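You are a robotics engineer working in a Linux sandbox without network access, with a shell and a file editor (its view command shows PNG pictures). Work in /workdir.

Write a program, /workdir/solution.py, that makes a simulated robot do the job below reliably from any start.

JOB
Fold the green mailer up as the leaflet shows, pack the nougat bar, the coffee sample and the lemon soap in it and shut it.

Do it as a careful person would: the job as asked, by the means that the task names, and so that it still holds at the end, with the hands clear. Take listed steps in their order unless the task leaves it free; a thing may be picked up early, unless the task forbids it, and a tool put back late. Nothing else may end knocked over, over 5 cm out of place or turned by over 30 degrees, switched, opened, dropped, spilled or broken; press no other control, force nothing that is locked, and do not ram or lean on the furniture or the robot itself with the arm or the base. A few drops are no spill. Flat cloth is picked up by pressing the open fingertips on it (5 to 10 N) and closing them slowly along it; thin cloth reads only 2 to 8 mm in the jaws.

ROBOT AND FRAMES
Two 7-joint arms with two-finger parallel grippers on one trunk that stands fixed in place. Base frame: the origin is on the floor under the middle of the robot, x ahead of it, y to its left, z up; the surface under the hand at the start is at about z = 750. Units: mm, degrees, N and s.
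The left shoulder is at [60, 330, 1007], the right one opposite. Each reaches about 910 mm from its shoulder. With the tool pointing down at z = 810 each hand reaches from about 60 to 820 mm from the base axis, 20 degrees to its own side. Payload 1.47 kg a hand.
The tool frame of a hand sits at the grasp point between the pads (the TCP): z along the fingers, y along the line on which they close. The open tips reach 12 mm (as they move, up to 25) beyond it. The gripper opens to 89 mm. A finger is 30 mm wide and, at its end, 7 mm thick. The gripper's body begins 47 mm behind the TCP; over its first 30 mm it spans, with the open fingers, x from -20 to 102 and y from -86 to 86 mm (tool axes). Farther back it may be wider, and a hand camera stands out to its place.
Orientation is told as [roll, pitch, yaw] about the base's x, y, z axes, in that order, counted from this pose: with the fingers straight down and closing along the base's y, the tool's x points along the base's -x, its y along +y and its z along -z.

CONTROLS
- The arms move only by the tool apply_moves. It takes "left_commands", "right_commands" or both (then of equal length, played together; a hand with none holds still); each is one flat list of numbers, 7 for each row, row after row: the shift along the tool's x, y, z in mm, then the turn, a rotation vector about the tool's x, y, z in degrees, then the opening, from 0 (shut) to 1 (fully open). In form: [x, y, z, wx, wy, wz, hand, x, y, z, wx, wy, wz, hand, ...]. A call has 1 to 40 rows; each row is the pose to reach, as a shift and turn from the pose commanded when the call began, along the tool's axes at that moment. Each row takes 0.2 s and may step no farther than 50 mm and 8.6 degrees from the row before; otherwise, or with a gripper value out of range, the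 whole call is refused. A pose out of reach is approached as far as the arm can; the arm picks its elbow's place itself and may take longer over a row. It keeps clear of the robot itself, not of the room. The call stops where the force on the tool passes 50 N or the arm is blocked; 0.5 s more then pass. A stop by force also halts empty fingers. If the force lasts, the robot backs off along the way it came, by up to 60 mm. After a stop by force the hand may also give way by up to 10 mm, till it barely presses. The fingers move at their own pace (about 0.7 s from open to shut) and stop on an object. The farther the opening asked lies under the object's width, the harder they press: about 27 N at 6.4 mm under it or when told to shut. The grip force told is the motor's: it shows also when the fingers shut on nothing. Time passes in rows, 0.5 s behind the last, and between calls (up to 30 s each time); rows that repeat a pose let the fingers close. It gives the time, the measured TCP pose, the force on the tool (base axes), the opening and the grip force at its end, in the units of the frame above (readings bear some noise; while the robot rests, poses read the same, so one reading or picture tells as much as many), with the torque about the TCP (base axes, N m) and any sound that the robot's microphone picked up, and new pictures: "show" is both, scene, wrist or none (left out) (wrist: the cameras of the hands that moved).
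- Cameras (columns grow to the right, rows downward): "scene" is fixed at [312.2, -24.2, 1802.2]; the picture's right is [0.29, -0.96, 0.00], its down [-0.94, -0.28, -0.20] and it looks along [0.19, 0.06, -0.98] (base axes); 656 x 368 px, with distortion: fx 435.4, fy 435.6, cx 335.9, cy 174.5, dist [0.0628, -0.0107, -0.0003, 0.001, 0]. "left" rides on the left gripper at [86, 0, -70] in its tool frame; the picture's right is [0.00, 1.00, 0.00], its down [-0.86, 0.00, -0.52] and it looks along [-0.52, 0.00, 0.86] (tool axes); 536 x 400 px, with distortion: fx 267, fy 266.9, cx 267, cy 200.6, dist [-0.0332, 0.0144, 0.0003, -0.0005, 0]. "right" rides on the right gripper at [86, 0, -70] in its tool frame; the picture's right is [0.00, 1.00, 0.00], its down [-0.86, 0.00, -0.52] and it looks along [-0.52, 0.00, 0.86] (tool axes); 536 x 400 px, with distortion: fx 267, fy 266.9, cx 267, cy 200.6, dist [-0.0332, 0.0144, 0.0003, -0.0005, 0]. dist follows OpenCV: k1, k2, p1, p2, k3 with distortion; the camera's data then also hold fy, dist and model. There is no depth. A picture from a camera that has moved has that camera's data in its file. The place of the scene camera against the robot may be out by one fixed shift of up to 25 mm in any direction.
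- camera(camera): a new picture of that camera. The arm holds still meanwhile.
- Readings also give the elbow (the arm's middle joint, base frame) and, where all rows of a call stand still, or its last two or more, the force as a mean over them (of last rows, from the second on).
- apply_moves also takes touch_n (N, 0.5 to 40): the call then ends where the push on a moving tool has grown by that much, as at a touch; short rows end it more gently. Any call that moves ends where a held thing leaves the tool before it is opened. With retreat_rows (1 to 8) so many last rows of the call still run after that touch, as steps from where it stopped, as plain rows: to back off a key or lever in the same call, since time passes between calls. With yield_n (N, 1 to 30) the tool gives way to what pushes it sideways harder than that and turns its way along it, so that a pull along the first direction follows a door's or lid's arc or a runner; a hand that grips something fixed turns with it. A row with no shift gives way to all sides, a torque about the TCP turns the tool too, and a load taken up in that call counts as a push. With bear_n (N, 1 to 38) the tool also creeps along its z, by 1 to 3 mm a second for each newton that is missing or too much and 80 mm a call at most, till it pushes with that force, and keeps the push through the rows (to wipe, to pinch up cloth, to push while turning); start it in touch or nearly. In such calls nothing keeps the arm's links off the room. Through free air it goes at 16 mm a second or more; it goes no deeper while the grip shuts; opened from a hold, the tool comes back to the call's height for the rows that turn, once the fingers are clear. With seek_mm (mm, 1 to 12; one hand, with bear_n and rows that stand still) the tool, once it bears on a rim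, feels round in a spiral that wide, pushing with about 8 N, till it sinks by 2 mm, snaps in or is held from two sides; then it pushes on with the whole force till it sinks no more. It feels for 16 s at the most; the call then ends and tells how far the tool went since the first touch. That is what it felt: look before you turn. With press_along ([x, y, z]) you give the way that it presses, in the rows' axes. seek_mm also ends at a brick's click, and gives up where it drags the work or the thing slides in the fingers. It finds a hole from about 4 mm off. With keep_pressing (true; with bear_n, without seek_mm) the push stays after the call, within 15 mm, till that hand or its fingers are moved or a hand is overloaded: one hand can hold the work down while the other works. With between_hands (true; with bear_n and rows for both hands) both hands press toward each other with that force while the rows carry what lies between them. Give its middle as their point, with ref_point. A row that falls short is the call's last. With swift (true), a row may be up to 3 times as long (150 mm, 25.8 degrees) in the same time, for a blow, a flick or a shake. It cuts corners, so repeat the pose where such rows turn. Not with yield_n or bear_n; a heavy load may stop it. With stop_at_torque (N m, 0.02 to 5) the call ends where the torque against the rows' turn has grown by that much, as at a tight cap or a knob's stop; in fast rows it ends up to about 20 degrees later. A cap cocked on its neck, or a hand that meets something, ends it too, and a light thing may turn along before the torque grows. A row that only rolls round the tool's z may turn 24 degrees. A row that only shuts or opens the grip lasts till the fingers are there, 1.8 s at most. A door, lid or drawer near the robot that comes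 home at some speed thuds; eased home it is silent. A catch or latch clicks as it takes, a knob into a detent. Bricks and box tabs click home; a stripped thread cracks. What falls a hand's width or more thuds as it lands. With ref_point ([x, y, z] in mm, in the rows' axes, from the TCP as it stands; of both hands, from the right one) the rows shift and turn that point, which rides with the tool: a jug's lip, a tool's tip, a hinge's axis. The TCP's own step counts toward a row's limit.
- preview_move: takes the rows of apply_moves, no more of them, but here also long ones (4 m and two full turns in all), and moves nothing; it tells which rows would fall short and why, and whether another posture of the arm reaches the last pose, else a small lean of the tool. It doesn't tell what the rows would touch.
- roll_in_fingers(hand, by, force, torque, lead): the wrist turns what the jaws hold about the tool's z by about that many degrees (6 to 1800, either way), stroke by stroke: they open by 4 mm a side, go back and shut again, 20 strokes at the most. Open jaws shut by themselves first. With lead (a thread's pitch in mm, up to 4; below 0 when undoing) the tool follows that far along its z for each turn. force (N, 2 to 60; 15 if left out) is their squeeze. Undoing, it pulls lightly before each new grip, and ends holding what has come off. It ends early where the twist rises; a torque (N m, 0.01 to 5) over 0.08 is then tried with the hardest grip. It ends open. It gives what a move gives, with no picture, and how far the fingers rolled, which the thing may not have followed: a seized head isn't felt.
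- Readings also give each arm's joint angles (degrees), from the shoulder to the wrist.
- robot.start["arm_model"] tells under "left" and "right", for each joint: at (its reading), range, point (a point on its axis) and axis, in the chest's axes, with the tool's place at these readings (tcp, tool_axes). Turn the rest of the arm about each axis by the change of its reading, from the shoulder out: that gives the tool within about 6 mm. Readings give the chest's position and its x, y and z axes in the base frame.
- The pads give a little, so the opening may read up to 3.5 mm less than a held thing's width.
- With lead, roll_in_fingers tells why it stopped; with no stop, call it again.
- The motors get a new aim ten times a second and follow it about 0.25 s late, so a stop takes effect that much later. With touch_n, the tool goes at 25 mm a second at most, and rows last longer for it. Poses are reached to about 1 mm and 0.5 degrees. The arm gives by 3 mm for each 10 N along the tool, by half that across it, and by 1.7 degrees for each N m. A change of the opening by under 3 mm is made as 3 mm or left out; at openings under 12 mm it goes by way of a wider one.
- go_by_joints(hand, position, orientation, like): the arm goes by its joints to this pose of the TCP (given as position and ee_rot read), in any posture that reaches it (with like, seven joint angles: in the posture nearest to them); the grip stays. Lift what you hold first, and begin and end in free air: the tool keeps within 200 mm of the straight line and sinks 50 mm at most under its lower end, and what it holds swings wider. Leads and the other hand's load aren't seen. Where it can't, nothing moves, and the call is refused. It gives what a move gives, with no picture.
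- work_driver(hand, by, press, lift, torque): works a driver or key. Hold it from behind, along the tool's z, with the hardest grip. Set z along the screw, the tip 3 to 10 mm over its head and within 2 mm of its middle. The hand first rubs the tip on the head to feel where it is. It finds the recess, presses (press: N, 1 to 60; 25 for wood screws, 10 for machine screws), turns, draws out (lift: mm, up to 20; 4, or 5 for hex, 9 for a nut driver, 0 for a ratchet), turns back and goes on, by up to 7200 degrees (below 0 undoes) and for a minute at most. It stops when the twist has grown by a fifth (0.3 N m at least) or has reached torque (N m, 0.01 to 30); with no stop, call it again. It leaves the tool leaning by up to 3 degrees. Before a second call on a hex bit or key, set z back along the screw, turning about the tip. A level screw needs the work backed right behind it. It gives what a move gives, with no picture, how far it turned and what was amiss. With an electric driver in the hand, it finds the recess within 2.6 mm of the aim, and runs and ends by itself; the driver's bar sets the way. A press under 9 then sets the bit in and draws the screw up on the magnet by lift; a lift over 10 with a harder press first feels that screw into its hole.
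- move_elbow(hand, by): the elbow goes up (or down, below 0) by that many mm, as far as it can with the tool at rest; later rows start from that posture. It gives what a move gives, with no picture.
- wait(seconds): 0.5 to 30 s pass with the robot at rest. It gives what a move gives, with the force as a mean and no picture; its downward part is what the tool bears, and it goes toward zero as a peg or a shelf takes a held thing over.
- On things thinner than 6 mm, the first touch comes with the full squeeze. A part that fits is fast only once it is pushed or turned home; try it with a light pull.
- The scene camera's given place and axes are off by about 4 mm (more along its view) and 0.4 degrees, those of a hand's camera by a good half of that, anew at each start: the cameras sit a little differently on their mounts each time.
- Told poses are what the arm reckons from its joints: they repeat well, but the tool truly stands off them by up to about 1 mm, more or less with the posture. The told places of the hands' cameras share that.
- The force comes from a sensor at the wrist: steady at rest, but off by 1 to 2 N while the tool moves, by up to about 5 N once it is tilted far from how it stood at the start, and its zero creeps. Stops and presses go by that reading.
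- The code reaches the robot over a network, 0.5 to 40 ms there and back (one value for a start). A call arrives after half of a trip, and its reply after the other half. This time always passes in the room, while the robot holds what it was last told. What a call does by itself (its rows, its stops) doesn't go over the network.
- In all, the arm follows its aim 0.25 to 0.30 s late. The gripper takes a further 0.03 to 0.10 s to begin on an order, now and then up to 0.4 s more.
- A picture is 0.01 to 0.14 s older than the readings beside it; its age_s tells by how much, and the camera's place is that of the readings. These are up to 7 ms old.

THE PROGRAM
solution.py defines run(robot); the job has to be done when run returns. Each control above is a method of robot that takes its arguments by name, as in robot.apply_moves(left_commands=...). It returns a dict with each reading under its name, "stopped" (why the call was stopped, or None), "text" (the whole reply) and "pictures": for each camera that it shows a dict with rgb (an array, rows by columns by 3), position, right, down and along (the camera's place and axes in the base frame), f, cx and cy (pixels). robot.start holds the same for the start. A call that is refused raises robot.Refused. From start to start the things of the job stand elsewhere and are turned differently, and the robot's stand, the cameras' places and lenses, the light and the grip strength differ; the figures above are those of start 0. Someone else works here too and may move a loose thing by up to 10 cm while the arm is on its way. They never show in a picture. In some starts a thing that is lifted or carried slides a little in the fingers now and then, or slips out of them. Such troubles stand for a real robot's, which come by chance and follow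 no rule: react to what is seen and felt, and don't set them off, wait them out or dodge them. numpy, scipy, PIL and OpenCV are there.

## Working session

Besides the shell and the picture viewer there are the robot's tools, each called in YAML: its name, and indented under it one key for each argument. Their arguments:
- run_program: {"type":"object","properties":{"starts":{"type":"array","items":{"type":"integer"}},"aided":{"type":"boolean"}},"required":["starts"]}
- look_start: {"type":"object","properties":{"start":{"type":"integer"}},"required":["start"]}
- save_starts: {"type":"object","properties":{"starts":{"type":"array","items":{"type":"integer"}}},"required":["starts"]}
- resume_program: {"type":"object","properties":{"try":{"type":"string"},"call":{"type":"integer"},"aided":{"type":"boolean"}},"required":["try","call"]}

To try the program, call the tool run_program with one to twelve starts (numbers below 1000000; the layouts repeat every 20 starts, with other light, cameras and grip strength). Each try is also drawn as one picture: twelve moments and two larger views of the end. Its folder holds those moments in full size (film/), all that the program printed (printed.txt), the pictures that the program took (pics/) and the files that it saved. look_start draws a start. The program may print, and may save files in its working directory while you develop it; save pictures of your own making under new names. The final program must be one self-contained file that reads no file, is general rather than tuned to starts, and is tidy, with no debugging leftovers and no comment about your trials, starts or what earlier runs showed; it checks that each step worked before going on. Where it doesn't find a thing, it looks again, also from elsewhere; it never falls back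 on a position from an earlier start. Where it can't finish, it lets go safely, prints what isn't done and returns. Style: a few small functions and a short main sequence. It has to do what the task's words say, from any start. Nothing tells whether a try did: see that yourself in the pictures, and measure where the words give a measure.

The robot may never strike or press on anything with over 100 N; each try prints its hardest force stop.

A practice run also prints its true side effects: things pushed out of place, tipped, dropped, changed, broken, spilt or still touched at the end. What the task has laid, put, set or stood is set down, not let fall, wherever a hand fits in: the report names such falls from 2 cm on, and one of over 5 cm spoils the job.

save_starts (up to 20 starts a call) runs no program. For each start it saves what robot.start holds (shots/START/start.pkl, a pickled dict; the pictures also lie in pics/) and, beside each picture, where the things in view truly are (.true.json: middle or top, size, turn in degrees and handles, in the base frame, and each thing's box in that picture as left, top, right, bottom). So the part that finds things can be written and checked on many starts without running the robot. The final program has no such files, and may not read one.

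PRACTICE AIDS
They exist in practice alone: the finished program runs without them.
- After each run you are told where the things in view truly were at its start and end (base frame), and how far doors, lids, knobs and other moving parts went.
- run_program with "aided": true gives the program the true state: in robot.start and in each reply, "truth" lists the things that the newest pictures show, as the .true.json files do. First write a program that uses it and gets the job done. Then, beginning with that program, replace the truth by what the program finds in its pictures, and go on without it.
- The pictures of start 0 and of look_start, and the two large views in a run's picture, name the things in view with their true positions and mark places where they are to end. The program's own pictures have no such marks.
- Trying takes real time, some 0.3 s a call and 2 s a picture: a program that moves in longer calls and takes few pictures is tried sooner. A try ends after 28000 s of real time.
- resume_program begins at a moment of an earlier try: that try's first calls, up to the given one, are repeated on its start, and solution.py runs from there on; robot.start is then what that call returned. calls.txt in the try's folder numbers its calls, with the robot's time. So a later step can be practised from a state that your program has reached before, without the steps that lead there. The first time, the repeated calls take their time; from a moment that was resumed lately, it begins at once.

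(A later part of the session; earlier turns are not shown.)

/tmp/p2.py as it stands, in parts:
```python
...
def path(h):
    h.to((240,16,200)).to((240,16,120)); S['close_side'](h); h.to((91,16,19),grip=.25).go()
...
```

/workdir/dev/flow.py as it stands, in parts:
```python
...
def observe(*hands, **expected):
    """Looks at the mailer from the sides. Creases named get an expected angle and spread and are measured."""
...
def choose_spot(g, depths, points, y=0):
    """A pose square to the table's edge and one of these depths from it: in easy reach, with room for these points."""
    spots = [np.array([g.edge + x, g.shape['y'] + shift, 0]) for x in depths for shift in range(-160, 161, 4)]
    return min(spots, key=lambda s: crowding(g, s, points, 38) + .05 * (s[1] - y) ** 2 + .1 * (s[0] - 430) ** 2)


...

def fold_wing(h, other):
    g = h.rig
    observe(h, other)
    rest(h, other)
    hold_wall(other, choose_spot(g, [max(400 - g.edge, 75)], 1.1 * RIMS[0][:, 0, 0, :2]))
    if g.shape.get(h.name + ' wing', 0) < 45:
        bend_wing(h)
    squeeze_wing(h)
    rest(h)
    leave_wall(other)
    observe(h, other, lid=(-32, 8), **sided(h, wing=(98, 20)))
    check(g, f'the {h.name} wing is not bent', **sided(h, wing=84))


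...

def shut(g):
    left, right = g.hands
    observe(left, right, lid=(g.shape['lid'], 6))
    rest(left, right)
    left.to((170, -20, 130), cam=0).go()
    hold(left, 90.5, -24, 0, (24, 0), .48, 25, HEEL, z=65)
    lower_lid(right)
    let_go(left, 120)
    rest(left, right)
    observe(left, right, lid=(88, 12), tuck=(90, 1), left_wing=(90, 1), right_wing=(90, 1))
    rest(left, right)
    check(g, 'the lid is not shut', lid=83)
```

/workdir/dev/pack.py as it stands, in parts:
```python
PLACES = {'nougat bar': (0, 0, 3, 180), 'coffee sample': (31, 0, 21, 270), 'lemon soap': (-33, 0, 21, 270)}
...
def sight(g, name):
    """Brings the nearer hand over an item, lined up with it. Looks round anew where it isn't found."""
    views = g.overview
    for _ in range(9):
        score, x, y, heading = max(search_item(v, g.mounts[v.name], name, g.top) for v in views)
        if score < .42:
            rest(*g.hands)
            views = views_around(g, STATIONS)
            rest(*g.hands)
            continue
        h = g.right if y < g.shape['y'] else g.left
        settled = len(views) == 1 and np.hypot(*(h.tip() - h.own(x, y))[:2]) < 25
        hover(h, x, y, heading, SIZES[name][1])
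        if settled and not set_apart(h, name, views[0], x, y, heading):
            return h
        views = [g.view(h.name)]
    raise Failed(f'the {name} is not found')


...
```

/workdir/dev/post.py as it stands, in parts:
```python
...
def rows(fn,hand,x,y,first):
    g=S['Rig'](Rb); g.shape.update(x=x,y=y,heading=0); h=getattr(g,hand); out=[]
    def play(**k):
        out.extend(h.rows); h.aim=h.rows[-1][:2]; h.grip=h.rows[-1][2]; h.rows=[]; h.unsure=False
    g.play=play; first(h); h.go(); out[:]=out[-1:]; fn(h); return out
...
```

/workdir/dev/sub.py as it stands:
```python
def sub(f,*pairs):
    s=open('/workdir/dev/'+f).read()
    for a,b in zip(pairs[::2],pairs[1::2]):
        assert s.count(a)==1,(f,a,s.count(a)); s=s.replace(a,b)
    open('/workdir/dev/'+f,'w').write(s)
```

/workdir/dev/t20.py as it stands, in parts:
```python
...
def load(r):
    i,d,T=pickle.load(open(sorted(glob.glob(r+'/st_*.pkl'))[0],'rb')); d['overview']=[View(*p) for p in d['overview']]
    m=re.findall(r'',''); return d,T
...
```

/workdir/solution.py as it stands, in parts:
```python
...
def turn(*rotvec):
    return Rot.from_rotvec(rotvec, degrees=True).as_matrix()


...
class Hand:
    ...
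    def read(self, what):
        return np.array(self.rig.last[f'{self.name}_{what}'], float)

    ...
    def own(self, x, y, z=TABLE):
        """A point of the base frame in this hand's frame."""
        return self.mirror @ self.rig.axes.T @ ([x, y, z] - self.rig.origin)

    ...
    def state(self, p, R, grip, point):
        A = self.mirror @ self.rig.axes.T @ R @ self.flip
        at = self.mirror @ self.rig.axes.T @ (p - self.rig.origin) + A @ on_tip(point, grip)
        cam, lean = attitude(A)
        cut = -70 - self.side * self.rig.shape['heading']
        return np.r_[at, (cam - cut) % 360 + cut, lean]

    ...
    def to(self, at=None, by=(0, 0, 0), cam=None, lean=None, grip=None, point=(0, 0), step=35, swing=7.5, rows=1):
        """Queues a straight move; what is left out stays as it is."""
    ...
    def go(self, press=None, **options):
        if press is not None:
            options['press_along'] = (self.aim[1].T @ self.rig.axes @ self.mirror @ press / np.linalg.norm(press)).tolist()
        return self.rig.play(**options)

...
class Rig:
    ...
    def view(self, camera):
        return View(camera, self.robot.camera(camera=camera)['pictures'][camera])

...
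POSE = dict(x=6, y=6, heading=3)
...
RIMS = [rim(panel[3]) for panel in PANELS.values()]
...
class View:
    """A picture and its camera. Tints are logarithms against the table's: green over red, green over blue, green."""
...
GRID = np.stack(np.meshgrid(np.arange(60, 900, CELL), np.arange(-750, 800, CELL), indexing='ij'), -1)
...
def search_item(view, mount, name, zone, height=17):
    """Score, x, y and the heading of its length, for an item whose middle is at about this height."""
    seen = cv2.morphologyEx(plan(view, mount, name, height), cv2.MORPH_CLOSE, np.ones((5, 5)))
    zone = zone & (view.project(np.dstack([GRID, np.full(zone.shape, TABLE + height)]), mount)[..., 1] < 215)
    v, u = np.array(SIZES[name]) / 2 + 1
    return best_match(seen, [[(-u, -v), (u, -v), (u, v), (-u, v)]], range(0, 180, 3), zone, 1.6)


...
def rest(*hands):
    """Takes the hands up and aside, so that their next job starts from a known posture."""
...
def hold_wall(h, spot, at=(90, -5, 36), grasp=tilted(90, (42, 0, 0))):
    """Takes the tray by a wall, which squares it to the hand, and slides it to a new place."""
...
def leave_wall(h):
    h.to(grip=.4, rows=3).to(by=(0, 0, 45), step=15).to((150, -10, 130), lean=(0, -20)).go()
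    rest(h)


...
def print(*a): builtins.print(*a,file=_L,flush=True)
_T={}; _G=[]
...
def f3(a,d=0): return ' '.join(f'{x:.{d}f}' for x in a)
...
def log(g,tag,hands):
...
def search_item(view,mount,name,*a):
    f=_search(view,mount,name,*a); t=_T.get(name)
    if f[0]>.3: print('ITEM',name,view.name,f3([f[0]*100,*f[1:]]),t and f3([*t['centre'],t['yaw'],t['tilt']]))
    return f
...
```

run_program:
  starts: [105,107,108]
  aided: true

```text
start 105: the program ran to its end; ended at 865 s after 347 calls; force stops 0; side effects: none; picture: runs/085_start105/film.png
truly, at the start (base frame, mm): green mailer middle [374.0, -45.0, 751.0], turned -73.0 degrees; nougat bar middle [554.0, 358.0, 767.0], turned -115.0 degrees; green mailer inside top [377.0, -44.0, 753.0], turned -73.0 degrees; coffee sample middle [410.0, -319.0, 767.0], turned 179.0 degrees; lemon soap middle [415.0, -410.0, 767.0], turned -172.0 degrees; green mailer left back ear middle [424.0, 91.0, 751.0], turned to 0.0 degrees (shut 90.0, open 0.0); green mailer left outer wall middle [339.0, 73.0, 751.0], turned to -0.0 degrees (shut 90.0, open 0.0); green mailer left wall top middle [329.0, 104.0, 751.0], turned to 0.0 degrees (shut 90.0, open 0.0); green mailer left inner wall middle [320.0, 134.0, 751.0], turned to 0.0 degrees (shut 90.0, open 0.0); green mailer left lid wing middle [512.0, 104.0, 751.0], turned to 0.0 degrees (shut 90.0, open 0.0); green mailer left front ear middle [257.0, 42.0, 751.0], turned to -0.0 degrees (shut 90.0, open 0.0); right sample board middle [413.0, -363.0, 754.0], turned -177.0 degrees; green mailer back wall middle [458.0, -20.0, 751.0], turned to -0.0 degrees (shut 90.0, open 0.0); green mailer right inner wall middle [427.0, -224.0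, 751.0], turned to 0.0 degrees (shut 90.0, open 0.0); green mailer right wall top middle [418.0, -193.0, 751.0], turned to 0.0 degrees (shut 90.0, open 0.0); green mailer right front ear middle [324.0, -181.0, 751.0], turned to -0.0 degrees (shut 90.0, open 0.0)
truly, at the end (base frame, mm): green mailer right wall top middle [402.0, -91.0, 810.0], turned to 86.8 degrees (shut 90.0, open 0.0); green mailer left wall top middle [402.0, 89.0, 810.0], turned to 85.4 degrees (shut 90.0, open 0.0); right sample board middle [413.0, -363.0, 754.0], turned -177.0 degrees; green mailer right outer wall middle [402.0, -95.0, 781.0], turned to 89.5 degrees (shut 90.0, open 0.0); green mailer left outer wall middle [402.0, 92.0, 781.0], turned to 89.5 degrees (shut 90.0, open 0.0); green mailer right lid wing middle [401.0, -81.0, 788.0], turned to 96.0 degrees (shut 90.0, open 0.0); green mailer left lid wing middle [402.0, 78.0, 788.0], turned to 96.6 degrees (shut 90.0, open 0.0); green mailer right inner wall middle [402.0, -88.0, 781.0], turned to 92.5 degrees (shut 90.0, open 0.0); green mailer left inner wall middle [402.0, 85.0, 782.0], turned to 93.9 degrees (shut 90.0, open 0.0); left sample board middle [554.0, 358.0, 754.0], turned -118.0 degrees; green mailer lid middle [403.0, -1.0, 810.0], turned to 88.8 degrees (shut 90.0, open 0.0); green mailer back wall middle [461.0, -1.0, 781.0], turned to 91.1 degrees (shut 90.0, open 0.0); green mailer tuck flap middle [346.0, -1.0, 784.0], turned to 90.7 degrees (shut 90.0, open 0.0); green mailer front wall middle [343.0, -1.0, 780.0], turned to 89.2 degrees (shut 90.0, open 0.0)
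truly, parts that move: green mailer left back ear turns from 90 (shut) to 0 (open) degrees: 0 at the start, -77.9 to 154.7 on the way, 89.5 at the end; green mailer left outer wall turns from 90 (shut) to 0 (open) degrees: -0 at the start, -0 to 90.6 on the way, 89.5 at the end; green mailer left wall top turns from 90 (shut) to 0 (open) degrees: 0 at the start, 0 to 89.9 on the way, 85.4 at the end; green mailer left inner wall turns from 90 (shut) to 0 (open) degrees: 0 at the start, 0 to 133.7 on the way, 93.9 at the end; green mailer left lid wing turns from 90 (shut) to 0 (open) degrees: 0 at the start, -0.2 to 166.7 on the way, 96.6 at the end; green mailer left front ear turns from 90 (shut) to 0 (open) degrees: -0 at the start, -76.3 to 156.2 on the way, 89.5 at the end; green mailer back wall turns from 90 (shut) to 0 (open) degrees: -0 at the start, -0 to 162.8 on the way, 91.1 at the end; green mailer right inner wall turns from 90 (shut) to 0 (open) degrees: 0 at the start, 0 to 123.5 on the way, 92.5 at the end

start 107: the program ran to its end; ended at 878 s after 353 calls; force stops 0; side effects: none; picture: runs/085_start107/film.png
truly, at the start (base frame, mm): green mailer middle [430.0, -49.0, 751.0], turned -91.0 degrees; nougat bar middle [425.0, 345.0, 767.0], turned -65.0 degrees; green mailer inside top [434.0, -49.0, 753.0], turned -91.0 degrees; coffee sample middle [410.0, -419.0, 767.0], turned -102.0 degrees; lemon soap middle [501.0, -432.0, 767.0], turned -93.0 degrees; green mailer left outer wall middle [432.0, 74.0, 751.0], turned to -0.0 degrees (shut 90.0, open 0.0); green mailer left wall top middle [433.0, 106.0, 751.0], turned to 0.0 degrees (shut 90.0, open 0.0); green mailer left back ear middle [519.0, 66.0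, 751.0], turned to 0.0 degrees (shut 90.0, open 0.0); green mailer left inner wall middle [433.0, 138.0, 751.0], turned to 0.0 degrees (shut 90.0, open 0.0); green mailer left front ear middle [345.0, 68.0, 751.0], turned to -0.0 degrees (shut 90.0, open 0.0); green mailer back wall middle [519.0, -50.0, 751.0], turned to -0.0 degrees (shut 90.0, open 0.0); green mailer left lid wing middle [607.0, 52.0, 751.0], turned to 0.0 degrees (shut 90.0, open 0.0); green mailer front wall middle [343.0, -48.0, 751.0], turned to 0.0 degrees (shut 90.0, open 0.0); green mailer right inner wall middle [428.0, -236.0, 751.0], turned to 0.0 degrees (shut 90.0, open 0.0); green mailer right wall top middle [428.0, -204.0, 751.0], turned to 0.0 degrees (shut 90.0, open 0.0); green mailer lid middle [605.0, -51.0, 751.0], turned to -0.0 degrees (shut 90.0, open 0.0)
truly, at the end (base frame, mm): green mailer middle [402.0, -3.0, 751.0], turned -91.0 degrees; green mailer right wall top middle [401.0, -93.0, 810.0], turned to 86.3 degrees (shut 90.0, open 0.0); left sample board middle [425.0, 345.0, 754.0], turned -68.0 degrees; green mailer left wall top middle [403.0, 87.0, 810.0], turned to 85.6 degrees (shut 90.0, open 0.0); green mailer right outer wall middle [401.0, -97.0, 781.0], turned to 89.5 degrees (shut 90.0, open 0.0); green mailer right lid wing middle [400.0, -83.0, 788.0], turned to 95.7 degrees (shut 90.0, open 0.0); green mailer left outer wall middle [403.0, 90.0, 781.0], turned to 89.5 degrees (shut 90.0, open 0.0); green mailer right inner wall middle [401.0, -90.0, 781.0], turned to 92.9 degrees (shut 90.0, open 0.0); green mailer left lid wing middle [402.0, 76.0, 788.0], turned to 96.7 degrees (shut 90.0, open 0.0); green mailer left inner wall middle [403.0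, 83.0, 782.0], turned to 93.6 degrees (shut 90.0, open 0.0); right sample board middle [454.0, -425.0, 754.0], turned -98.0 degrees; green mailer lid middle [402.0, -3.0, 809.0], turned to 88.9 degrees (shut 90.0, open 0.0); green mailer back wall middle [460.0, -4.0, 781.0], turned to 91.2 degrees (shut 90.0, open 0.0); green mailer tuck flap middle [345.0, -3.0, 784.0], turned to 90.7 degrees (shut 90.0, open 0.0); green mailer front wall middle [342.0, -3.0, 780.0], turned to 89.2 degrees (shut 90.0, open 0.0)
truly, parts that move: green mailer left outer wall turns from 90 (shut) to 0 (open) degrees: -0 at the start, -0 to 90.6 on the way, 89.5 at the end; green mailer left wall top turns from 90 (shut) to 0 (open) degrees: 0 at the start, 0 to 90.4 on the way, 85.6 at the end; green mailer left back ear turns from 90 (shut) to 0 (open) degrees: 0 at the start, -77.8 to 157.4 on the way, 89.5 at the end; green mailer left inner wall turns from 90 (shut) to 0 (open) degrees: 0 at the start, 0 to 135.7 on the way, 93.6 at the end; green mailer left front ear turns from 90 (shut) to 0 (open) degrees: -0 at the start, -77.1 to 155.7 on the way, 89.5 at the end; green mailer back wall turns from 90 (shut) to 0 (open) degrees: -0 at the start, -0 to 162.8 on the way, 91.2 at the end; green mailer left lid wing turns from 90 (shut) to 0 (open) degrees: 0 at the start, -0.2 to 166.2 on the way, 96.7 at the end; green mailer front wall turns from 90 (shut) to 0 (open) degrees: 0 at the start, 0 to 161.7 on the way, 89.2 at the end

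start 108: the program ran to its end; ended at 893 s after 357 calls; force stops 0; side effects: none; picture: runs/085_start108/film.png
truly, at the start (base frame, mm): green mailer middle [415.0, 31.0, 751.0], turned -76.0 degrees; nougat bar middle [558.0, 364.0, 767.0], turned 176.0 degrees; green mailer inside top [419.0, 32.0, 753.0], turned -76.0 degrees; coffee sample middle [626.0, -290.0, 767.0], turned 152.0 degrees; lemon soap middle [589.0, -374.0, 767.0], turned 161.0 degrees; green mailer left outer wall middle [386.0, 150.0, 751.0], turned to -0.0 degrees (shut 90.0, open 0.0); green mailer left front ear middle [303.0, 123.0, 751.0], turned to -0.0 degrees (shut 90.0, open 0.0); green mailer left wall top middle [378.0, 181.0, 751.0], turned to 0.0 degrees (shut 90.0, open 0.0); green mailer front wall middle [330.0, 10.0, 751.0], turned to 0.0 degrees (shut 90.0, open 0.0); green mailer left back ear middle [471.0, 165.0, 751.0], turned to 0.0 degrees (shut 90.0, open 0.0); green mailer left inner wall middle [370.0, 212.0, 751.0], turned to 0.0 degrees (shut 90.0, open 0.0); green mailer back wall middle [501.0, 52.0, 751.0], turned to -0.0 degrees (shut 90.0, open 0.0); green mailer right inner wall middle [460.0, -150.0, 751.0], turned to 0.0 degrees (shut 90.0, open 0.0); green mailer right wall top middle [453.0, -119.0, 751.0], turned to 0.0 degrees (shut 90.0, open 0.0); green mailer right outer wall middle [445.0, -88.0, 751.0], turned to -0.0 degrees (shut 90.0, open 0.0); green mailer right front ear middle [359.0, -103.0, 751.0], turned to -0.0 degrees (shut 90.0, open 0.0)
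truly, at the end (base frame, mm): green mailer right wall top middle [398.0, -94.0, 810.0], turned to 86.9 degrees (shut 90.0, open 0.0); green mailer left wall top middle [402.0, 87.0, 810.0], turned to 86.4 degrees (shut 90.0, open 0.0); green mailer right outer wall middle [398.0, -97.0, 781.0], turned to 89.5 degrees (shut 90.0, open 0.0); green mailer right lid wing middle [398.0, -83.0, 788.0], turned to 96.6 degrees (shut 90.0, open 0.0); green mailer right inner wall middle [398.0, -90.0, 781.0], turned to 92.4 degrees (shut 90.0, open 0.0); green mailer left outer wall middle [402.0, 90.0, 781.0], turned to 89.5 degrees (shut 90.0, open 0.0); green mailer left lid wing middle [401.0, 76.0, 788.0], turned to 96.6 degrees (shut 90.0, open 0.0); green mailer left inner wall middle [402.0, 83.0, 781.0], turned to 92.9 degrees (shut 90.0, open 0.0); left sample board middle [559.0, 364.0, 754.0], turned 173.0 degrees; right sample board middle [608.0, -331.0, 754.0], turned 156.0 degrees; green mailer lid middle [401.0, -3.0, 809.0], turned to 89.1 degrees (shut 90.0, open 0.0); green mailer back wall middle [459.0, -5.0, 781.0], turned to 91.2 degrees (shut 90.0, open 0.0); green mailer tuck flap middle [344.0, -2.0, 783.0], turned to 90.5 degrees (shut 90.0, open 0.0); green mailer front wall middle [341.0, -2.0, 780.0], turned to 89.2 degrees (shut 90.0, open 0.0)
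truly, parts that move: green mailer left outer wall turns from 90 (shut) to 0 (open) degrees: -0 at the start, -0 to 90.5 on the way, 89.5 at the end; green mailer left front ear turns from 90 (shut) to 0 (open) degrees: -0 at the start, -75.6 to 157.1 on the way, 89.5 at the end; green mailer left wall top turns from 90 (shut) to 0 (open) degrees: 0 at the start, 0 to 91.1 on the way, 86.4 at the end; green mailer front wall turns from 90 (shut) to 0 (open) degrees: 0 at the start, 0 to 161.6 on the way, 89.2 at the end; green mailer left back ear turns from 90 (shut) to 0 (open) degrees: 0 at the start, -78.3 to 158.9 on the way, 89.5 at the end; green mailer left inner wall turns from 90 (shut) to 0 (open) degrees: 0 at the start, 0 to 122 on the way, 92.9 at the end; green mailer back wall turns from 90 (shut) to 0 (open) degrees: -0 at the start, -0 to 162.9 on the way, 91.2 at the end; green mailer right inner wall turns from 90 (shut) to 0 (open) degrees: 0 at the start, 0 to 134.3 on the way, 92.4 at the end
```

```bash
cd /workdir; grep -A42 "^== 9 " runs/085_start105/log.txt | cut -c1-170; grep -l "not in the tray" runs/0[678]*/log.txt | tr '\n' ' '; grep -h "^carry.*STOP" runs/0[678]*/log.txt | cut -c1-200
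```

```text
== 9 pack 682.6 nougat bar
rest            684s |l 269.1 40.6 289.9 F -0.3 -0.7 0.4 |r 272.0 36.3 289.8 F -0.1 0.7 0.1 | 
ITEM nougat bar left 86 555 360 66 554 358 767 -115 0
hover           698s |l 356.8 157.0 139.9 F -0.4 -0.4 0.7 | 
ITEM nougat bar left 89 555 363 66 554 358 767 -115 0
hover           700s |l 360.4 157.4 140.1 F -0.5 -0.5 0.4 | 
pick            701s |l 359.9 156.7 33.6 F -0.2 -0.4 0.8 | 
pick            704s |l 359.7 157.8 7.7 F -0.2 -0.6 1.9 | touch 
pick            706s |l 359.7 156.9 10.4 F -0.2 -0.0 0.5 op31.6/6 | 
carry           711s |l -0.2 -0.6 25.0 F 0.3 -0.1 -0.1 op31.6/6 | 
carry           714s |l 0.1 -0.4 4.9 F 0.1 -0.3 1.0 op31.6/6 | touch 
pack            717s |l -0.1 -1.3 149.7 F -0.1 -0.2 0.4 | 
likeness        720s |l -1.0 -19.7 150.5 F 0.0 -0.1 0.5 | 
ITEM nougat bar left 84 405 0 96 401 -2 762 -90 0
== 10 pack 720.0 coffee sample
rest            723s |l 267.1 40.5 291.2 F -0.3 -0.5 0.5 |r 271.3 36.2 289.9 F 0.3 0.5 0.5 | 
ITEM coffee sample right 69 408 -315 0 410 -319 767 179 0
ITEM coffee sample left 44 564 375 66 410 -319 767 179 0
ITEM coffee sample right 74 411 -318 0 410 -319 767 179 0
ITEM coffee sample right 75 408 -318 0 410 -319 767 179 0
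hover           734s |r 318.7 3.8 139.8 F -0.3 1.0 0.9 | 
ITEM coffee sample right 76 408 -318 0 410 -319 767 179 0
hover           735s |r 318.7 3.9 139.8 F -0.1 1.1 0.9 | 
ITEM lemon soap right 84 414 -414 6 415 -410 767 -172 0
pick            738s |r 318.0 3.8 34.0 F 0.0 0.7 0.4 | 
pick            740s |r 318.7 3.8 7.6 F 0.1 0.2 2.0 | touch 
pick            742s |r 318.6 3.6 10.8 F -0.2 0.7 0.5 op47.6/8 | 
carry           750s |r 30.9 0.5 44.1 F -0.2 0.7 -0.1 op47.6/8 | 
carry           753s |r 30.5 1.1 22.9 F 0.0 0.7 1.2 op47.6/7 | touch 
pack            756s |r 30.4 1.0 149.9 F 0.3 1.0 0.4 | 
likeness        757s |r 0.0 -20.4 149.9 F 0.1 0.8 0.2 | 
ITEM coffee sample right 66 408 -30 0 401 -29 780 0 0
== 11 pack 757.4 lemon soap
rest            760s |l 268.7 40.2 289.9 F -0.1 -0.1 0.0 |r 271.8 36.5 290.1 F -0.4 0.5 0.8 | 
ITEM lemon soap right 76 414 -414 12 416 -410 767 -172 0
ITEM lemon soap right 89 417 -417 12 416 -410 767 -172 0
hover           771s |r 418.8 11.4 139.1 F 0.1 0.7 0.5 | 
ITEM lemon soap right 86 414 -411 6 416 -410 767 -172 0
hover           773s |r 412.1 8.9 139.0 F 0.3 0.9 0.5 | 
pick            774s |r 411.5 8.9 33.3 F 0.2 0.8 0.6 | 
pick            777s |r 411.5 9.6 7.4 F -0.1 0.7 1.1 | touch 
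pick            779s |r 411.4 8.4 10.6 F 0.0 0.8 0.4 op44.0/20 | 
carry           788s |r -33.6 0.0 43.4 F -0.7 1.0 -0.2 op44.0/21 | 
runs/072_start11/log.txt runs/074_start17/log.txt runs/074_start7/log.txt runs/079_start28/log.txt runs/079_start29/log.txt runs/080_start32/log.txt runs/080_start34/log.txt runs/080_start36/log.txt runs/080_start39/log.txt runs/083_start55/log.txt carry           782s |r 222.8 34.1 39.4 F 0.6 0.3 -0.5 | !!STOP:row 11 (right hand): the held thing left the tool; the commanded pose is now the measured one 
carry           792s |r 379.8 -0.2 39.6 F 0.4 0.8 0.2 | !!STOP:row 6 (right hand): the held thing left the tool; the commanded pose is now the measured one 
carry           859s |r 363.4 58.1 40.3 F 0.6 1.0 0.8 | !!STOP:row 8 (right hand): the held thing left the tool; the commanded pose is now the measured one 
carry           810s |l 338.6 125.0 39.4 F -0.7 1.3 -0.1 | !!STOP:row 6 (left hand): the held thing left the tool; the commanded pose is now the measured one 
carry           735s |l 382.4 176.5 39.6 F -0.7 -0.0 0.0 | !!STOP:row 5 (left hand): the held thing left the tool; the commanded pose is now the measured one 
carry           784s |r 213.2 28.0 40.0 F 0.3 0.4 -0.1 | !!STOP:row 15 (right hand): the held thing left the tool; the commanded pose is now the measured one 
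carry           822s |r 241.9 65.4 39.6 F 0.2 0.2 1.0 | !!STOP:row 11 (right hand): the held thing left the tool; the commanded pose is now the measured one 
carry           766s |r 251.3 55.4 40.6 F -0.0 -0.2 0.1 | !!STOP:row 15 (right hand): the held thing left the tool; the commanded pose is now the measured one 
carry           801s |l 121.8 -26.8 80.8 F 0.1 -0.0 0.0 | !!STOP:row 12 (left hand): the held thing left the tool; the commanded pose is now the measured one 
carry           910s |r 248.9 -1.8 40.2 F 0.1 -0.2 -0.2 | !!STOP:row 17 (right hand): the held thing left the tool; the commanded pose is now the measured one 
```

```bash
cd /workdir; for r in 080_start39 083_start55 080_start36; do grep -A9 "^carry.*STOP" runs/$r/log.txt | cut -c1-130 | grep -v "^rest\|^clear"; done; dev/C 085; cat dev/C
```

```text
carry           801s |l 121.8 -26.8 80.8 F 0.1 -0.0 0.0 | !!STOP:row 12 (left hand): the held thing left the tool; the commanded p
pack            803s |l 121.6 -27.1 149.9 F 0.5 -0.4 -0.1 | 
likeness        806s |l -0.4 -20.5 149.8 F 0.1 -0.0 0.0 | 
pack: the nougat bar is not in the tray
--
carry           910s |r 248.9 -1.8 40.2 F 0.1 -0.2 -0.2 | !!STOP:row 17 (right hand): the held thing left the tool; the commanded 
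pack            913s |r 248.6 -2.3 149.8 F -0.2 0.2 -0.8 | 
pack: the coffee sample is not in the tray
carry           766s |r 251.3 55.4 40.6 F -0.0 -0.2 0.1 | !!STOP:row 15 (right hand): the held thing left the tool; the commanded 
pack            768s |r 252.0 54.9 149.7 F -0.4 -0.1 0.0 | 
pack: the coffee sample is not in the tray
085_start108 look_round:0 raise_walls:14 fold_ears:76 fold_ears:96 fold_side:114 fold_side:168 fold_wing:219 fold_wing:240 fold_tuck:263 pack:279 pack:294 pack:309 shut:324
#!/usr/bin/env python3
"resume points of a run: stage -> call"
import sys,glob,re
r=sorted(glob.glob('/workdir/runs/'+(sys.argv[1] if sys.argv[1:] else '')+'*'))[-1]
C=[l.split() for l in open(r+'/calls.txt') if l[0].isdigit()]
print(r.split('/')[-1],*[f'{l.split()[2]}:{max([c[0] for c in C if abs(float(c[1])-float(l.split()[3]))<.06 and c[3]!="camera"],key=int,default=0)}' for l in open(r+'/log.txt') if l[:2]=='=='])
```

```bash
cd /workdir/dev; cat > e21.py <<'E'

# ---- experiment: drop items on their way, no recovery
DROP=%s
def carry(h, u, v, z, cam):
    h.holding = True
    h.to((None, None, 40), step=12).to((215, -25, 40), cam=cam).to((175, -25, 82)).to((u, -25, 82)).to((u, v, 78))
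    name=[n for n in PLACES if PLACES[n][3]==cam and abs(PLACES[n][0])==abs(u)][0]
    if DROP.get(name):
        at=DROP[name].pop(0)
        us=[h.state(*r,(0,0))[0] for r in h.rows]; k=[i for i,x in enumerate(us) if x<at and i>2][0]
        h.rows=h.rows[:k]+[(p,R,gr+.1) for p,R,gr in h.rows[k:k+2]]; h.go(); h.holding=False
        h.to(rows=3).go(); h.to((None,None,150)).go(); h.rig.view(h.name); t=_T[name]
        print('DROPPED',name,at,f3(us[k-1:k+2]),'at',f3(h.own(*t['centre'])),'yaw',t['yaw'],'tilt',t['tilt'])
        return
    if not h.to((u, v, z + 22), step=12).go():
        h.to((u, v, z), step=2).go(touch_n=2.5)
    h.holding = False
E
cat > D <<'E'
#!/bin/bash
# dev build with simulated drops: dev/D prefix "{'nougat bar':[120]}"
cd /workdir; dev/M $1 ${3:-99}; python3 -c "import sys; print(open('dev/e21.py').read() % sys.argv[1])" "$2" >> solution.py; python3 -m py_compile solution.py
E
chmod +x D
python3 - <<'E'
from sub import sub
sub('flow.py','''def fold_wing(h, other):''','''def tray_spot(g, y=0):
    return choose_spot(g, [max(400 - g.edge, 75)], 1.1 * RIMS[0][:, 0, 0, :2], y)


def fold_wing(h, other):''',
'choose_spot(g, [max(400 - g.edge, 75)], 1.1 * RIMS[0][:, 0, 0, :2]))','tray_spot(g))',
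'''def shut(g):
    left, right = g.hands
    observe(left, right, lid=(g.shape['lid'], 6))
    rest(left, right)
''','''def slide_tray(h, y):
    """Slides the tray along the table toward this y, unless it is there."""
    g = h.rig
    spot = tray_spot(g, y)
    if (abs(spot - [g.shape[k] for k in POSE]) > (15, 15, 5)).any():
        rest(*g.hands)
        hold_wall(h, spot)
        leave_wall(h)
        observe(*g.hands)
    rest(*g.hands)


def shut(g):
    left, right = g.hands
    observe(left, right, lid=(g.shape['lid'], 6))
    slide_tray(left, 0)
''')
sub('pack.py','''        settled = len(views)''','''        if 88 < h.own(x, y)[0] < 190:
            observe(*g.hands)
            slide_tray(g.hands[h is g.left], y + 220 * h.side)
        settled = len(views)''')
E
./D 085_start108 "{'nougat bar':[150],'coffee sample':[150],'lemon soap':[150]}"; for s in 105 107; do ./C 085_start$s; done
```

```text
085_start105 look_round:0 raise_walls:14 fold_ears:69 fold_ears:89 fold_side:107 fold_side:161 fold_wing:212 fold_wing:233 fold_tuck:256 pack:272 pack:287 pack:301 shut:315
085_start107 look_round:0 raise_walls:14 fold_ears:75 fold_ears:95 fold_side:113 fold_side:167 fold_wing:218 fold_wing:239 fold_tuck:262 pack:278 pack:293 pack:307 shut:321
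```

resume_program:
  try: "085_start108"
  call: 279
  aided: true

```text
start 108: the program ran to its end; ended at 1100 s after 192 calls; force stops 0; side effects: none; picture: runs/086_start108/film.png
truly, at the start (base frame, mm): green mailer middle [415.0, 31.0, 751.0], turned -76.0 degrees; nougat bar middle [558.0, 364.0, 767.0], turned 176.0 degrees; green mailer inside top [419.0, 32.0, 753.0], turned -76.0 degrees; coffee sample middle [626.0, -290.0, 767.0], turned 152.0 degrees; lemon soap middle [589.0, -374.0, 767.0], turned 161.0 degrees; green mailer left outer wall middle [386.0, 150.0, 751.0], turned to -0.0 degrees (shut 90.0, open 0.0); green mailer left front ear middle [303.0, 123.0, 751.0], turned to -0.0 degrees (shut 90.0, open 0.0); green mailer left wall top middle [378.0, 181.0, 751.0], turned to 0.0 degrees (shut 90.0, open 0.0); green mailer front wall middle [330.0, 10.0, 751.0], turned to 0.0 degrees (shut 90.0, open 0.0); green mailer left back ear middle [471.0, 165.0, 751.0], turned to 0.0 degrees (shut 90.0, open 0.0); green mailer left inner wall middle [370.0, 212.0, 751.0], turned to 0.0 degrees (shut 90.0, open 0.0); green mailer back wall middle [501.0, 52.0, 751.0], turned to -0.0 degrees (shut 90.0, open 0.0); green mailer right inner wall middle [460.0, -150.0, 751.0], turned to 0.0 degrees (shut 90.0, open 0.0); green mailer right wall top middle [453.0, -119.0, 751.0], turned to 0.0 degrees (shut 90.0, open 0.0); green mailer right outer wall middle [445.0, -88.0, 751.0], turned to -0.0 degrees (shut 90.0, open 0.0); green mailer right front ear middle [359.0, -103.0, 751.0], turned to -0.0 degrees (shut 90.0, open 0.0)
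truly, at the end (base frame, mm): coffee sample middle [373.0, -220.0, 759.0], turned 14.0 degrees; green mailer right wall top middle [402.0, -92.0, 810.0], turned to 85.4 degrees (shut 90.0, open 0.0); green mailer left wall top middle [402.0, 89.0, 810.0], turned to 84.9 degrees (shut 90.0, open 0.0); green mailer right outer wall middle [402.0, -95.0, 781.0], turned to 89.5 degrees (shut 90.0, open 0.0); green mailer left outer wall middle [402.0, 92.0, 781.0], turned to 89.5 degrees (shut 90.0, open 0.0); green mailer right lid wing middle [401.0, -81.0, 788.0], turned to 96.6 degrees (shut 90.0, open 0.0); green mailer right inner wall middle [402.0, -88.0, 782.0], turned to 93.9 degrees (shut 90.0, open 0.0); green mailer left lid wing middle [401.0, 78.0, 788.0], turned to 96.6 degrees (shut 90.0, open 0.0); green mailer left inner wall middle [402.0, 85.0, 782.0], turned to 94.3 degrees (shut 90.0, open 0.0); left sample board middle [559.0, 364.0, 754.0], turned 173.0 degrees; right sample board middle [609.0, -331.0, 754.0], turned 156.0 degrees; green mailer lid middle [402.0, -1.0, 809.0], turned to 89.1 degrees (shut 90.0, open 0.0); green mailer back wall middle [460.0, -2.0, 781.0], turned to 91.2 degrees (shut 90.0, open 0.0); green mailer tuck flap middle [346.0, -1.0, 783.0], turned to 90.5 degrees (shut 90.0, open 0.0); green mailer front wall middle [343.0, -1.0, 780.0], turned to 89.2 degrees (shut 90.0, open 0.0)
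truly, parts that move: green mailer left outer wall turns from 90 (shut) to 0 (open) degrees: -0 at the start, -0 to 90.5 on the way, 89.5 at the end; green mailer left front ear turns from 90 (shut) to 0 (open) degrees: -0 at the start, -75.6 to 157.1 on the way, 89.5 at the end; green mailer left wall top turns from 90 (shut) to 0 (open) degrees: 0 at the start, 0 to 91.1 on the way, 84.9 at the end; green mailer front wall turns from 90 (shut) to 0 (open) degrees: 0 at the start, 0 to 161.6 on the way, 89.2 at the end; green mailer left back ear turns from 90 (shut) to 0 (open) degrees: 0 at the start, -78.3 to 158.9 on the way, 89.5 at the end; green mailer left inner wall turns from 90 (shut) to 0 (open) degrees: 0 at the start, 0 to 122 on the way, 94.3 at the end; green mailer back wall turns from 90 (shut) to 0 (open) degrees: -0 at the start, -0 to 162.9 on the way, 91.2 at the end; green mailer right inner wall turns from 90 (shut) to 0 (open) degrees: 0 at the start, 0 to 134.3 on the way, 93.9 at the end
```

```bash
cd /workdir; grep "^==\|DROPPED\|^pack:\|ITEM\|!!\|^SEE" runs/086_start108/log.txt | cut -c1-130; ls runs/086_start108/pics | grep png | tr '\n' ' '
```

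```text
== 9 pack 699.6 nougat bar
ITEM nougat bar left 92 558 363 177 558 364 767 176 0
ITEM nougat bar left 52 537 366 177 558 364 767 176 0
ITEM nougat bar left 88 555 363 174 558 364 767 176 0
DROPPED nougat bar 150 175 140 105 at 166 -23 9 yaw 89.0 tilt 0
pack: the nougat bar is not in the tray
ITEM nougat bar left 92 558 363 177 377 164 759 89 0
ITEM nougat bar left 52 537 366 177 377 164 759 89 0
ITEM nougat bar left 87 378 162 84 377 164 759 89 0
ITEM nougat bar right 34 270 -291 6 377 164 759 89 0
ITEM nougat bar left 89 378 165 84 377 164 759 89 0
ITEM nougat bar left 85 378 165 84 377 164 759 89 0
SEE lr n409 r0.005 at 400 -2 -0.0 err -0.5 -0.7 -0.0 f=91(90) b=91(90) l=-37(-36)
SEE lr n379 r0.007 at 399 -55 0.3 err -0.1 -0.3 0.3 f=91(90) b=91(90) l=-37(-36)
ITEM nougat bar left 86 378 162 84 377 164 759 89 0
ITEM nougat bar left 97 399 -54 90 398 -52 762 90 0
== 10 pack 842.7 coffee sample
ITEM coffee sample left 34 540 363 0 626 -290 767 152 0
ITEM coffee sample right 80 624 -291 150 626 -290 767 152 0
ITEM coffee sample right 86 624 -291 156 626 -290 767 152 0
ITEM lemon soap right 79 591 -378 162 589 -374 767 161 0
DROPPED coffee sample 150 175 146 117 at 164 -28 9 yaw 14.0 tilt 0
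ITEM coffee sample right 47 390 -60 81 372 -219 759 14 0
== 11 pack 887.0 lemon soap
ITEM lemon soap right 81 588 -375 162 590 -374 767 161 0
ITEM lemon soap right 84 585 -372 159 590 -374 767 161 0
DROPPED lemon soap 150 175 140 106 at 169 -29 27 yaw 1.0 tilt 0
pack: the lemon soap is not in the tray
ITEM lemon soap right 81 588 -375 162 371 -224 777 1 0
ITEM lemon soap right 90 369 -219 0 371 -224 777 1 0
ITEM lemon soap right 57 375 -222 0 371 -224 777 1 0
ITEM lemon soap right 89 369 -225 3 371 -224 777 1 0
SEE lr n399 r0.007 at 399 -55 0.3 err -0.2 -0.4 0.3 f=91(90) b=91(90) l=-37(-36)
SEE lr n401 r0.006 at 401 -0 0.7 err -0.8 -0.5 -0.3 f=91(90) b=91(90) l=-36(-35)
ITEM lemon soap right 86 363 -225 0 371 -224 777 1 0
ITEM lemon soap right 84 399 33 3 393 33 780 -179 0
== 12 shut 1029.5
SEE lr n395 r0.006 at 401 -0 0.6 err -0.6 -0.4 -0.4 f=91(90) b=91(90) l=-36(-35)
lower_lid       1068s |r 9.7 -16.8 87.6 F 1.1 -1.1 1.1 | l=60 tf=113 !!STOP:row 7 (right hand): the held thing left the tool; the 
let_go          1082s |l 103.7 -24.1 113.1 F -0.2 -0.0 -0.5 | !!STOP:row 4 (left hand): the held thing left the tool; the commande
SEE lr n456 r0.013 at 401 -3 -0.3 err -0.6 -2.2 -0.3 f=90(89) b=92(91) l=88(89) t=90(90) lw=90(97) rw=90(97)
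331_left.png 340_left.png 343_left.png 357_left.png 362_left.png 363_right.png 365_left.png 366_right.png 368_left.png 369_right.png 374_left.png 375_right.png 386_left.png 387_right.png 392_left.png 402_left.png 407_right.png 415_right.png 418_right.png 424_right.png 432_right.png 435_right.png 449_right.png 454_left.png 455_right.png 457_left.png 458_right.png 460_left.png 461_right.png 466_left.png 467_right.png 478_left.png 479_right.png 484_right.png 493_right.png 495_left.png 496_right.png 522_left.png 523_right.png 
```

```bash
cd /workdir; cat runs/086_start108/pics/435_right.json | head -c 700; echo; cat > dev/t23.py <<'E'
"""in-tray pictures of dev runs: (run, item just packed, view, shape, mounts)"""
import sys,glob,pickle,json; sys.path.insert(0,'/workdir')
from solution import *
def tray_views(pats=('runs/07[89]*','runs/080*','runs/083*','runs/085*')):
    for r in sorted(sum((glob.glob(p) for p in pats),[])):
        S=sorted(glob.glob(r+'/st_*.pkl'),key=lambda f:float(f.split('_')[-1][:-4]))
        if not S or 'not in the tray' in open(r+'/log.txt').read(): continue
        i,d,T=pickle.load(open(S[-1],'rb')); out=[]
        if i!=12: continue
        for j in sorted(glob.glob(r+'/pics/*.json'),key=lambda f:int(f.split('/')[-1].split('_')[0])):
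            c=json.load(open(j)); p=np.array(c['position'])
            if abs(p[1]-d['shape']['y'])<15 and abs(p[0]-d['shape']['x']+106)<10 and p[2]<1000:
                c['rgb']=cv2.imread(j[:-4]+'png')[...,::-1].copy(); out.append((j.split('_')[-1][:-5],c))
        if len(out)==3: yield r,out,d['shape'],d['mounts']
def inside(s):
    return (abs((GRID-[s['x'],s['y']])@turn(0,0,s['heading']-90)[:2,:2])<(62,38)).all(2)
if __name__=='__main__':
    ims=[]
    for r,out,s,M in tray_views():
        V=[View(*o) for o in out]; o=r[5:].ljust(13)
        for name,z in(('nougat bar',12),('coffee sample',30),('lemon soap',30)):
            o+=f' {name[0]}:'+' '.join(f'{search_item(v,M[v.name],name,inside(s),z)[0]:5.2f}' for v in V)
        print(o)
        ims.append(np.hstack([np.hstack([np.uint8((v.rgb*1.8).clip(0,255)),np.uint8(np.dstack([v.masks['nougat bar'],v.masks['coffee sample'],v.masks['coffee sample']])*255)]).reshape(400,2,536,3)[90:220,:,180:360].reshape(130,360,3) for v in V[:2]]))
    n=len(ims)//4; cv2.imwrite('v/a.png',np.hstack([np.vstack(ims[:12:2]),np.vstack(ims[1:12:2])])[...,::-1])
E
dev/F; python3 dev/t23.py
```

```text
{"position": [293.5, -55.6, 981.5], "right": [-0.0049, 1.0, 0.0015], "down": [0.8535, 0.0034, 0.521], "along": [0.521, 0.0039, -0.8535], "f": 267.0, "cx": 267.0, "cy": 200.6, "fy": 266.9, "dist": [-0.0332, 0.0144, 0.0003, -0.0005, 0], "model": "radial", "age_s": 0.022}
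078_start15   n: 0.83  0.49  0.11 c: 0.40  0.57  0.49 l: 0.00  0.00  0.87
078_start2    n: 0.84  0.50  0.14 c: 0.37  0.49  0.43 l: 0.00  0.00  0.88
078_start3    n: 0.84  0.43  0.02 c: 0.34  0.52  0.47 l: 0.00  0.00  0.84
079_start20   n: 0.95  0.48  0.07 c: 0.36  0.53  0.50 l: 0.00  0.00  0.88
079_start24   n: 0.87  0.46  0.03 c: 0.34  0.47  0.50 l: 0.00  0.00  0.87
079_start25   n: 0.84  0.48  0.12 c: 0.43  0.50  0.60 l: 0.00  0.01  0.88
079_start26   n: 0.92  0.43  0.05 c: 0.22  0.61  0.52 l: 0.00  0.00  0.85
080_start21   n: 0.81  0.46  0.02 c: 0.35  0.57  0.55 l: 0.00  0.00  0.83
080_start27   n: 0.82  0.49  0.11 c: 0.40  0.47  0.45 l: 0.00  0.00  0.84
080_start30   n: 0.82  0.47  0.03 c: 0.38  0.53  0.46 l: 0.00  0.00  0.74
080_start31   n: 0.82  0.44  0.02 c: 0.37  0.59  0.59 l: 0.00  0.00  0.88
080_start33   n: 0.87  0.49  0.12 c: 0.38  0.55  0.54 l: 0.00  0.00  0.88
080_start37   n: 0.93  0.45  0.06 c: 0.35  0.64  0.49 l: 0.00  0.00  0.81
080_start38   n: 0.85  0.48  0.04 c: 0.29  0.56  0.59 l: 0.00  0.00  0.89
083_start41   n: 0.84  0.50  0.10 c: 0.33  0.57  0.46 l: 0.00  0.00  0.82
083_start48   n: 0.87  0.50  0.19 c: 0.34  0.57  0.54 l: 0.00  0.00  0.86
083_start53   n: 0.97  0.41  0.06 c: 0.43  0.46  0.44 l: 0.00  0.00  0.86
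085_start105  n: 0.84  0.47  0.03 c: 0.37  0.66  0.48 l: 0.00  0.00  0.85
085_start107  n: 0.79  0.46  0.03 c: 0.43  0.51  0.46 l: 0.00  0.00  0.58
085_start108  n: 0.95  0.51  0.14 c: 0.37  0.56  0.48 l: 0.00  0.00  0.84
```

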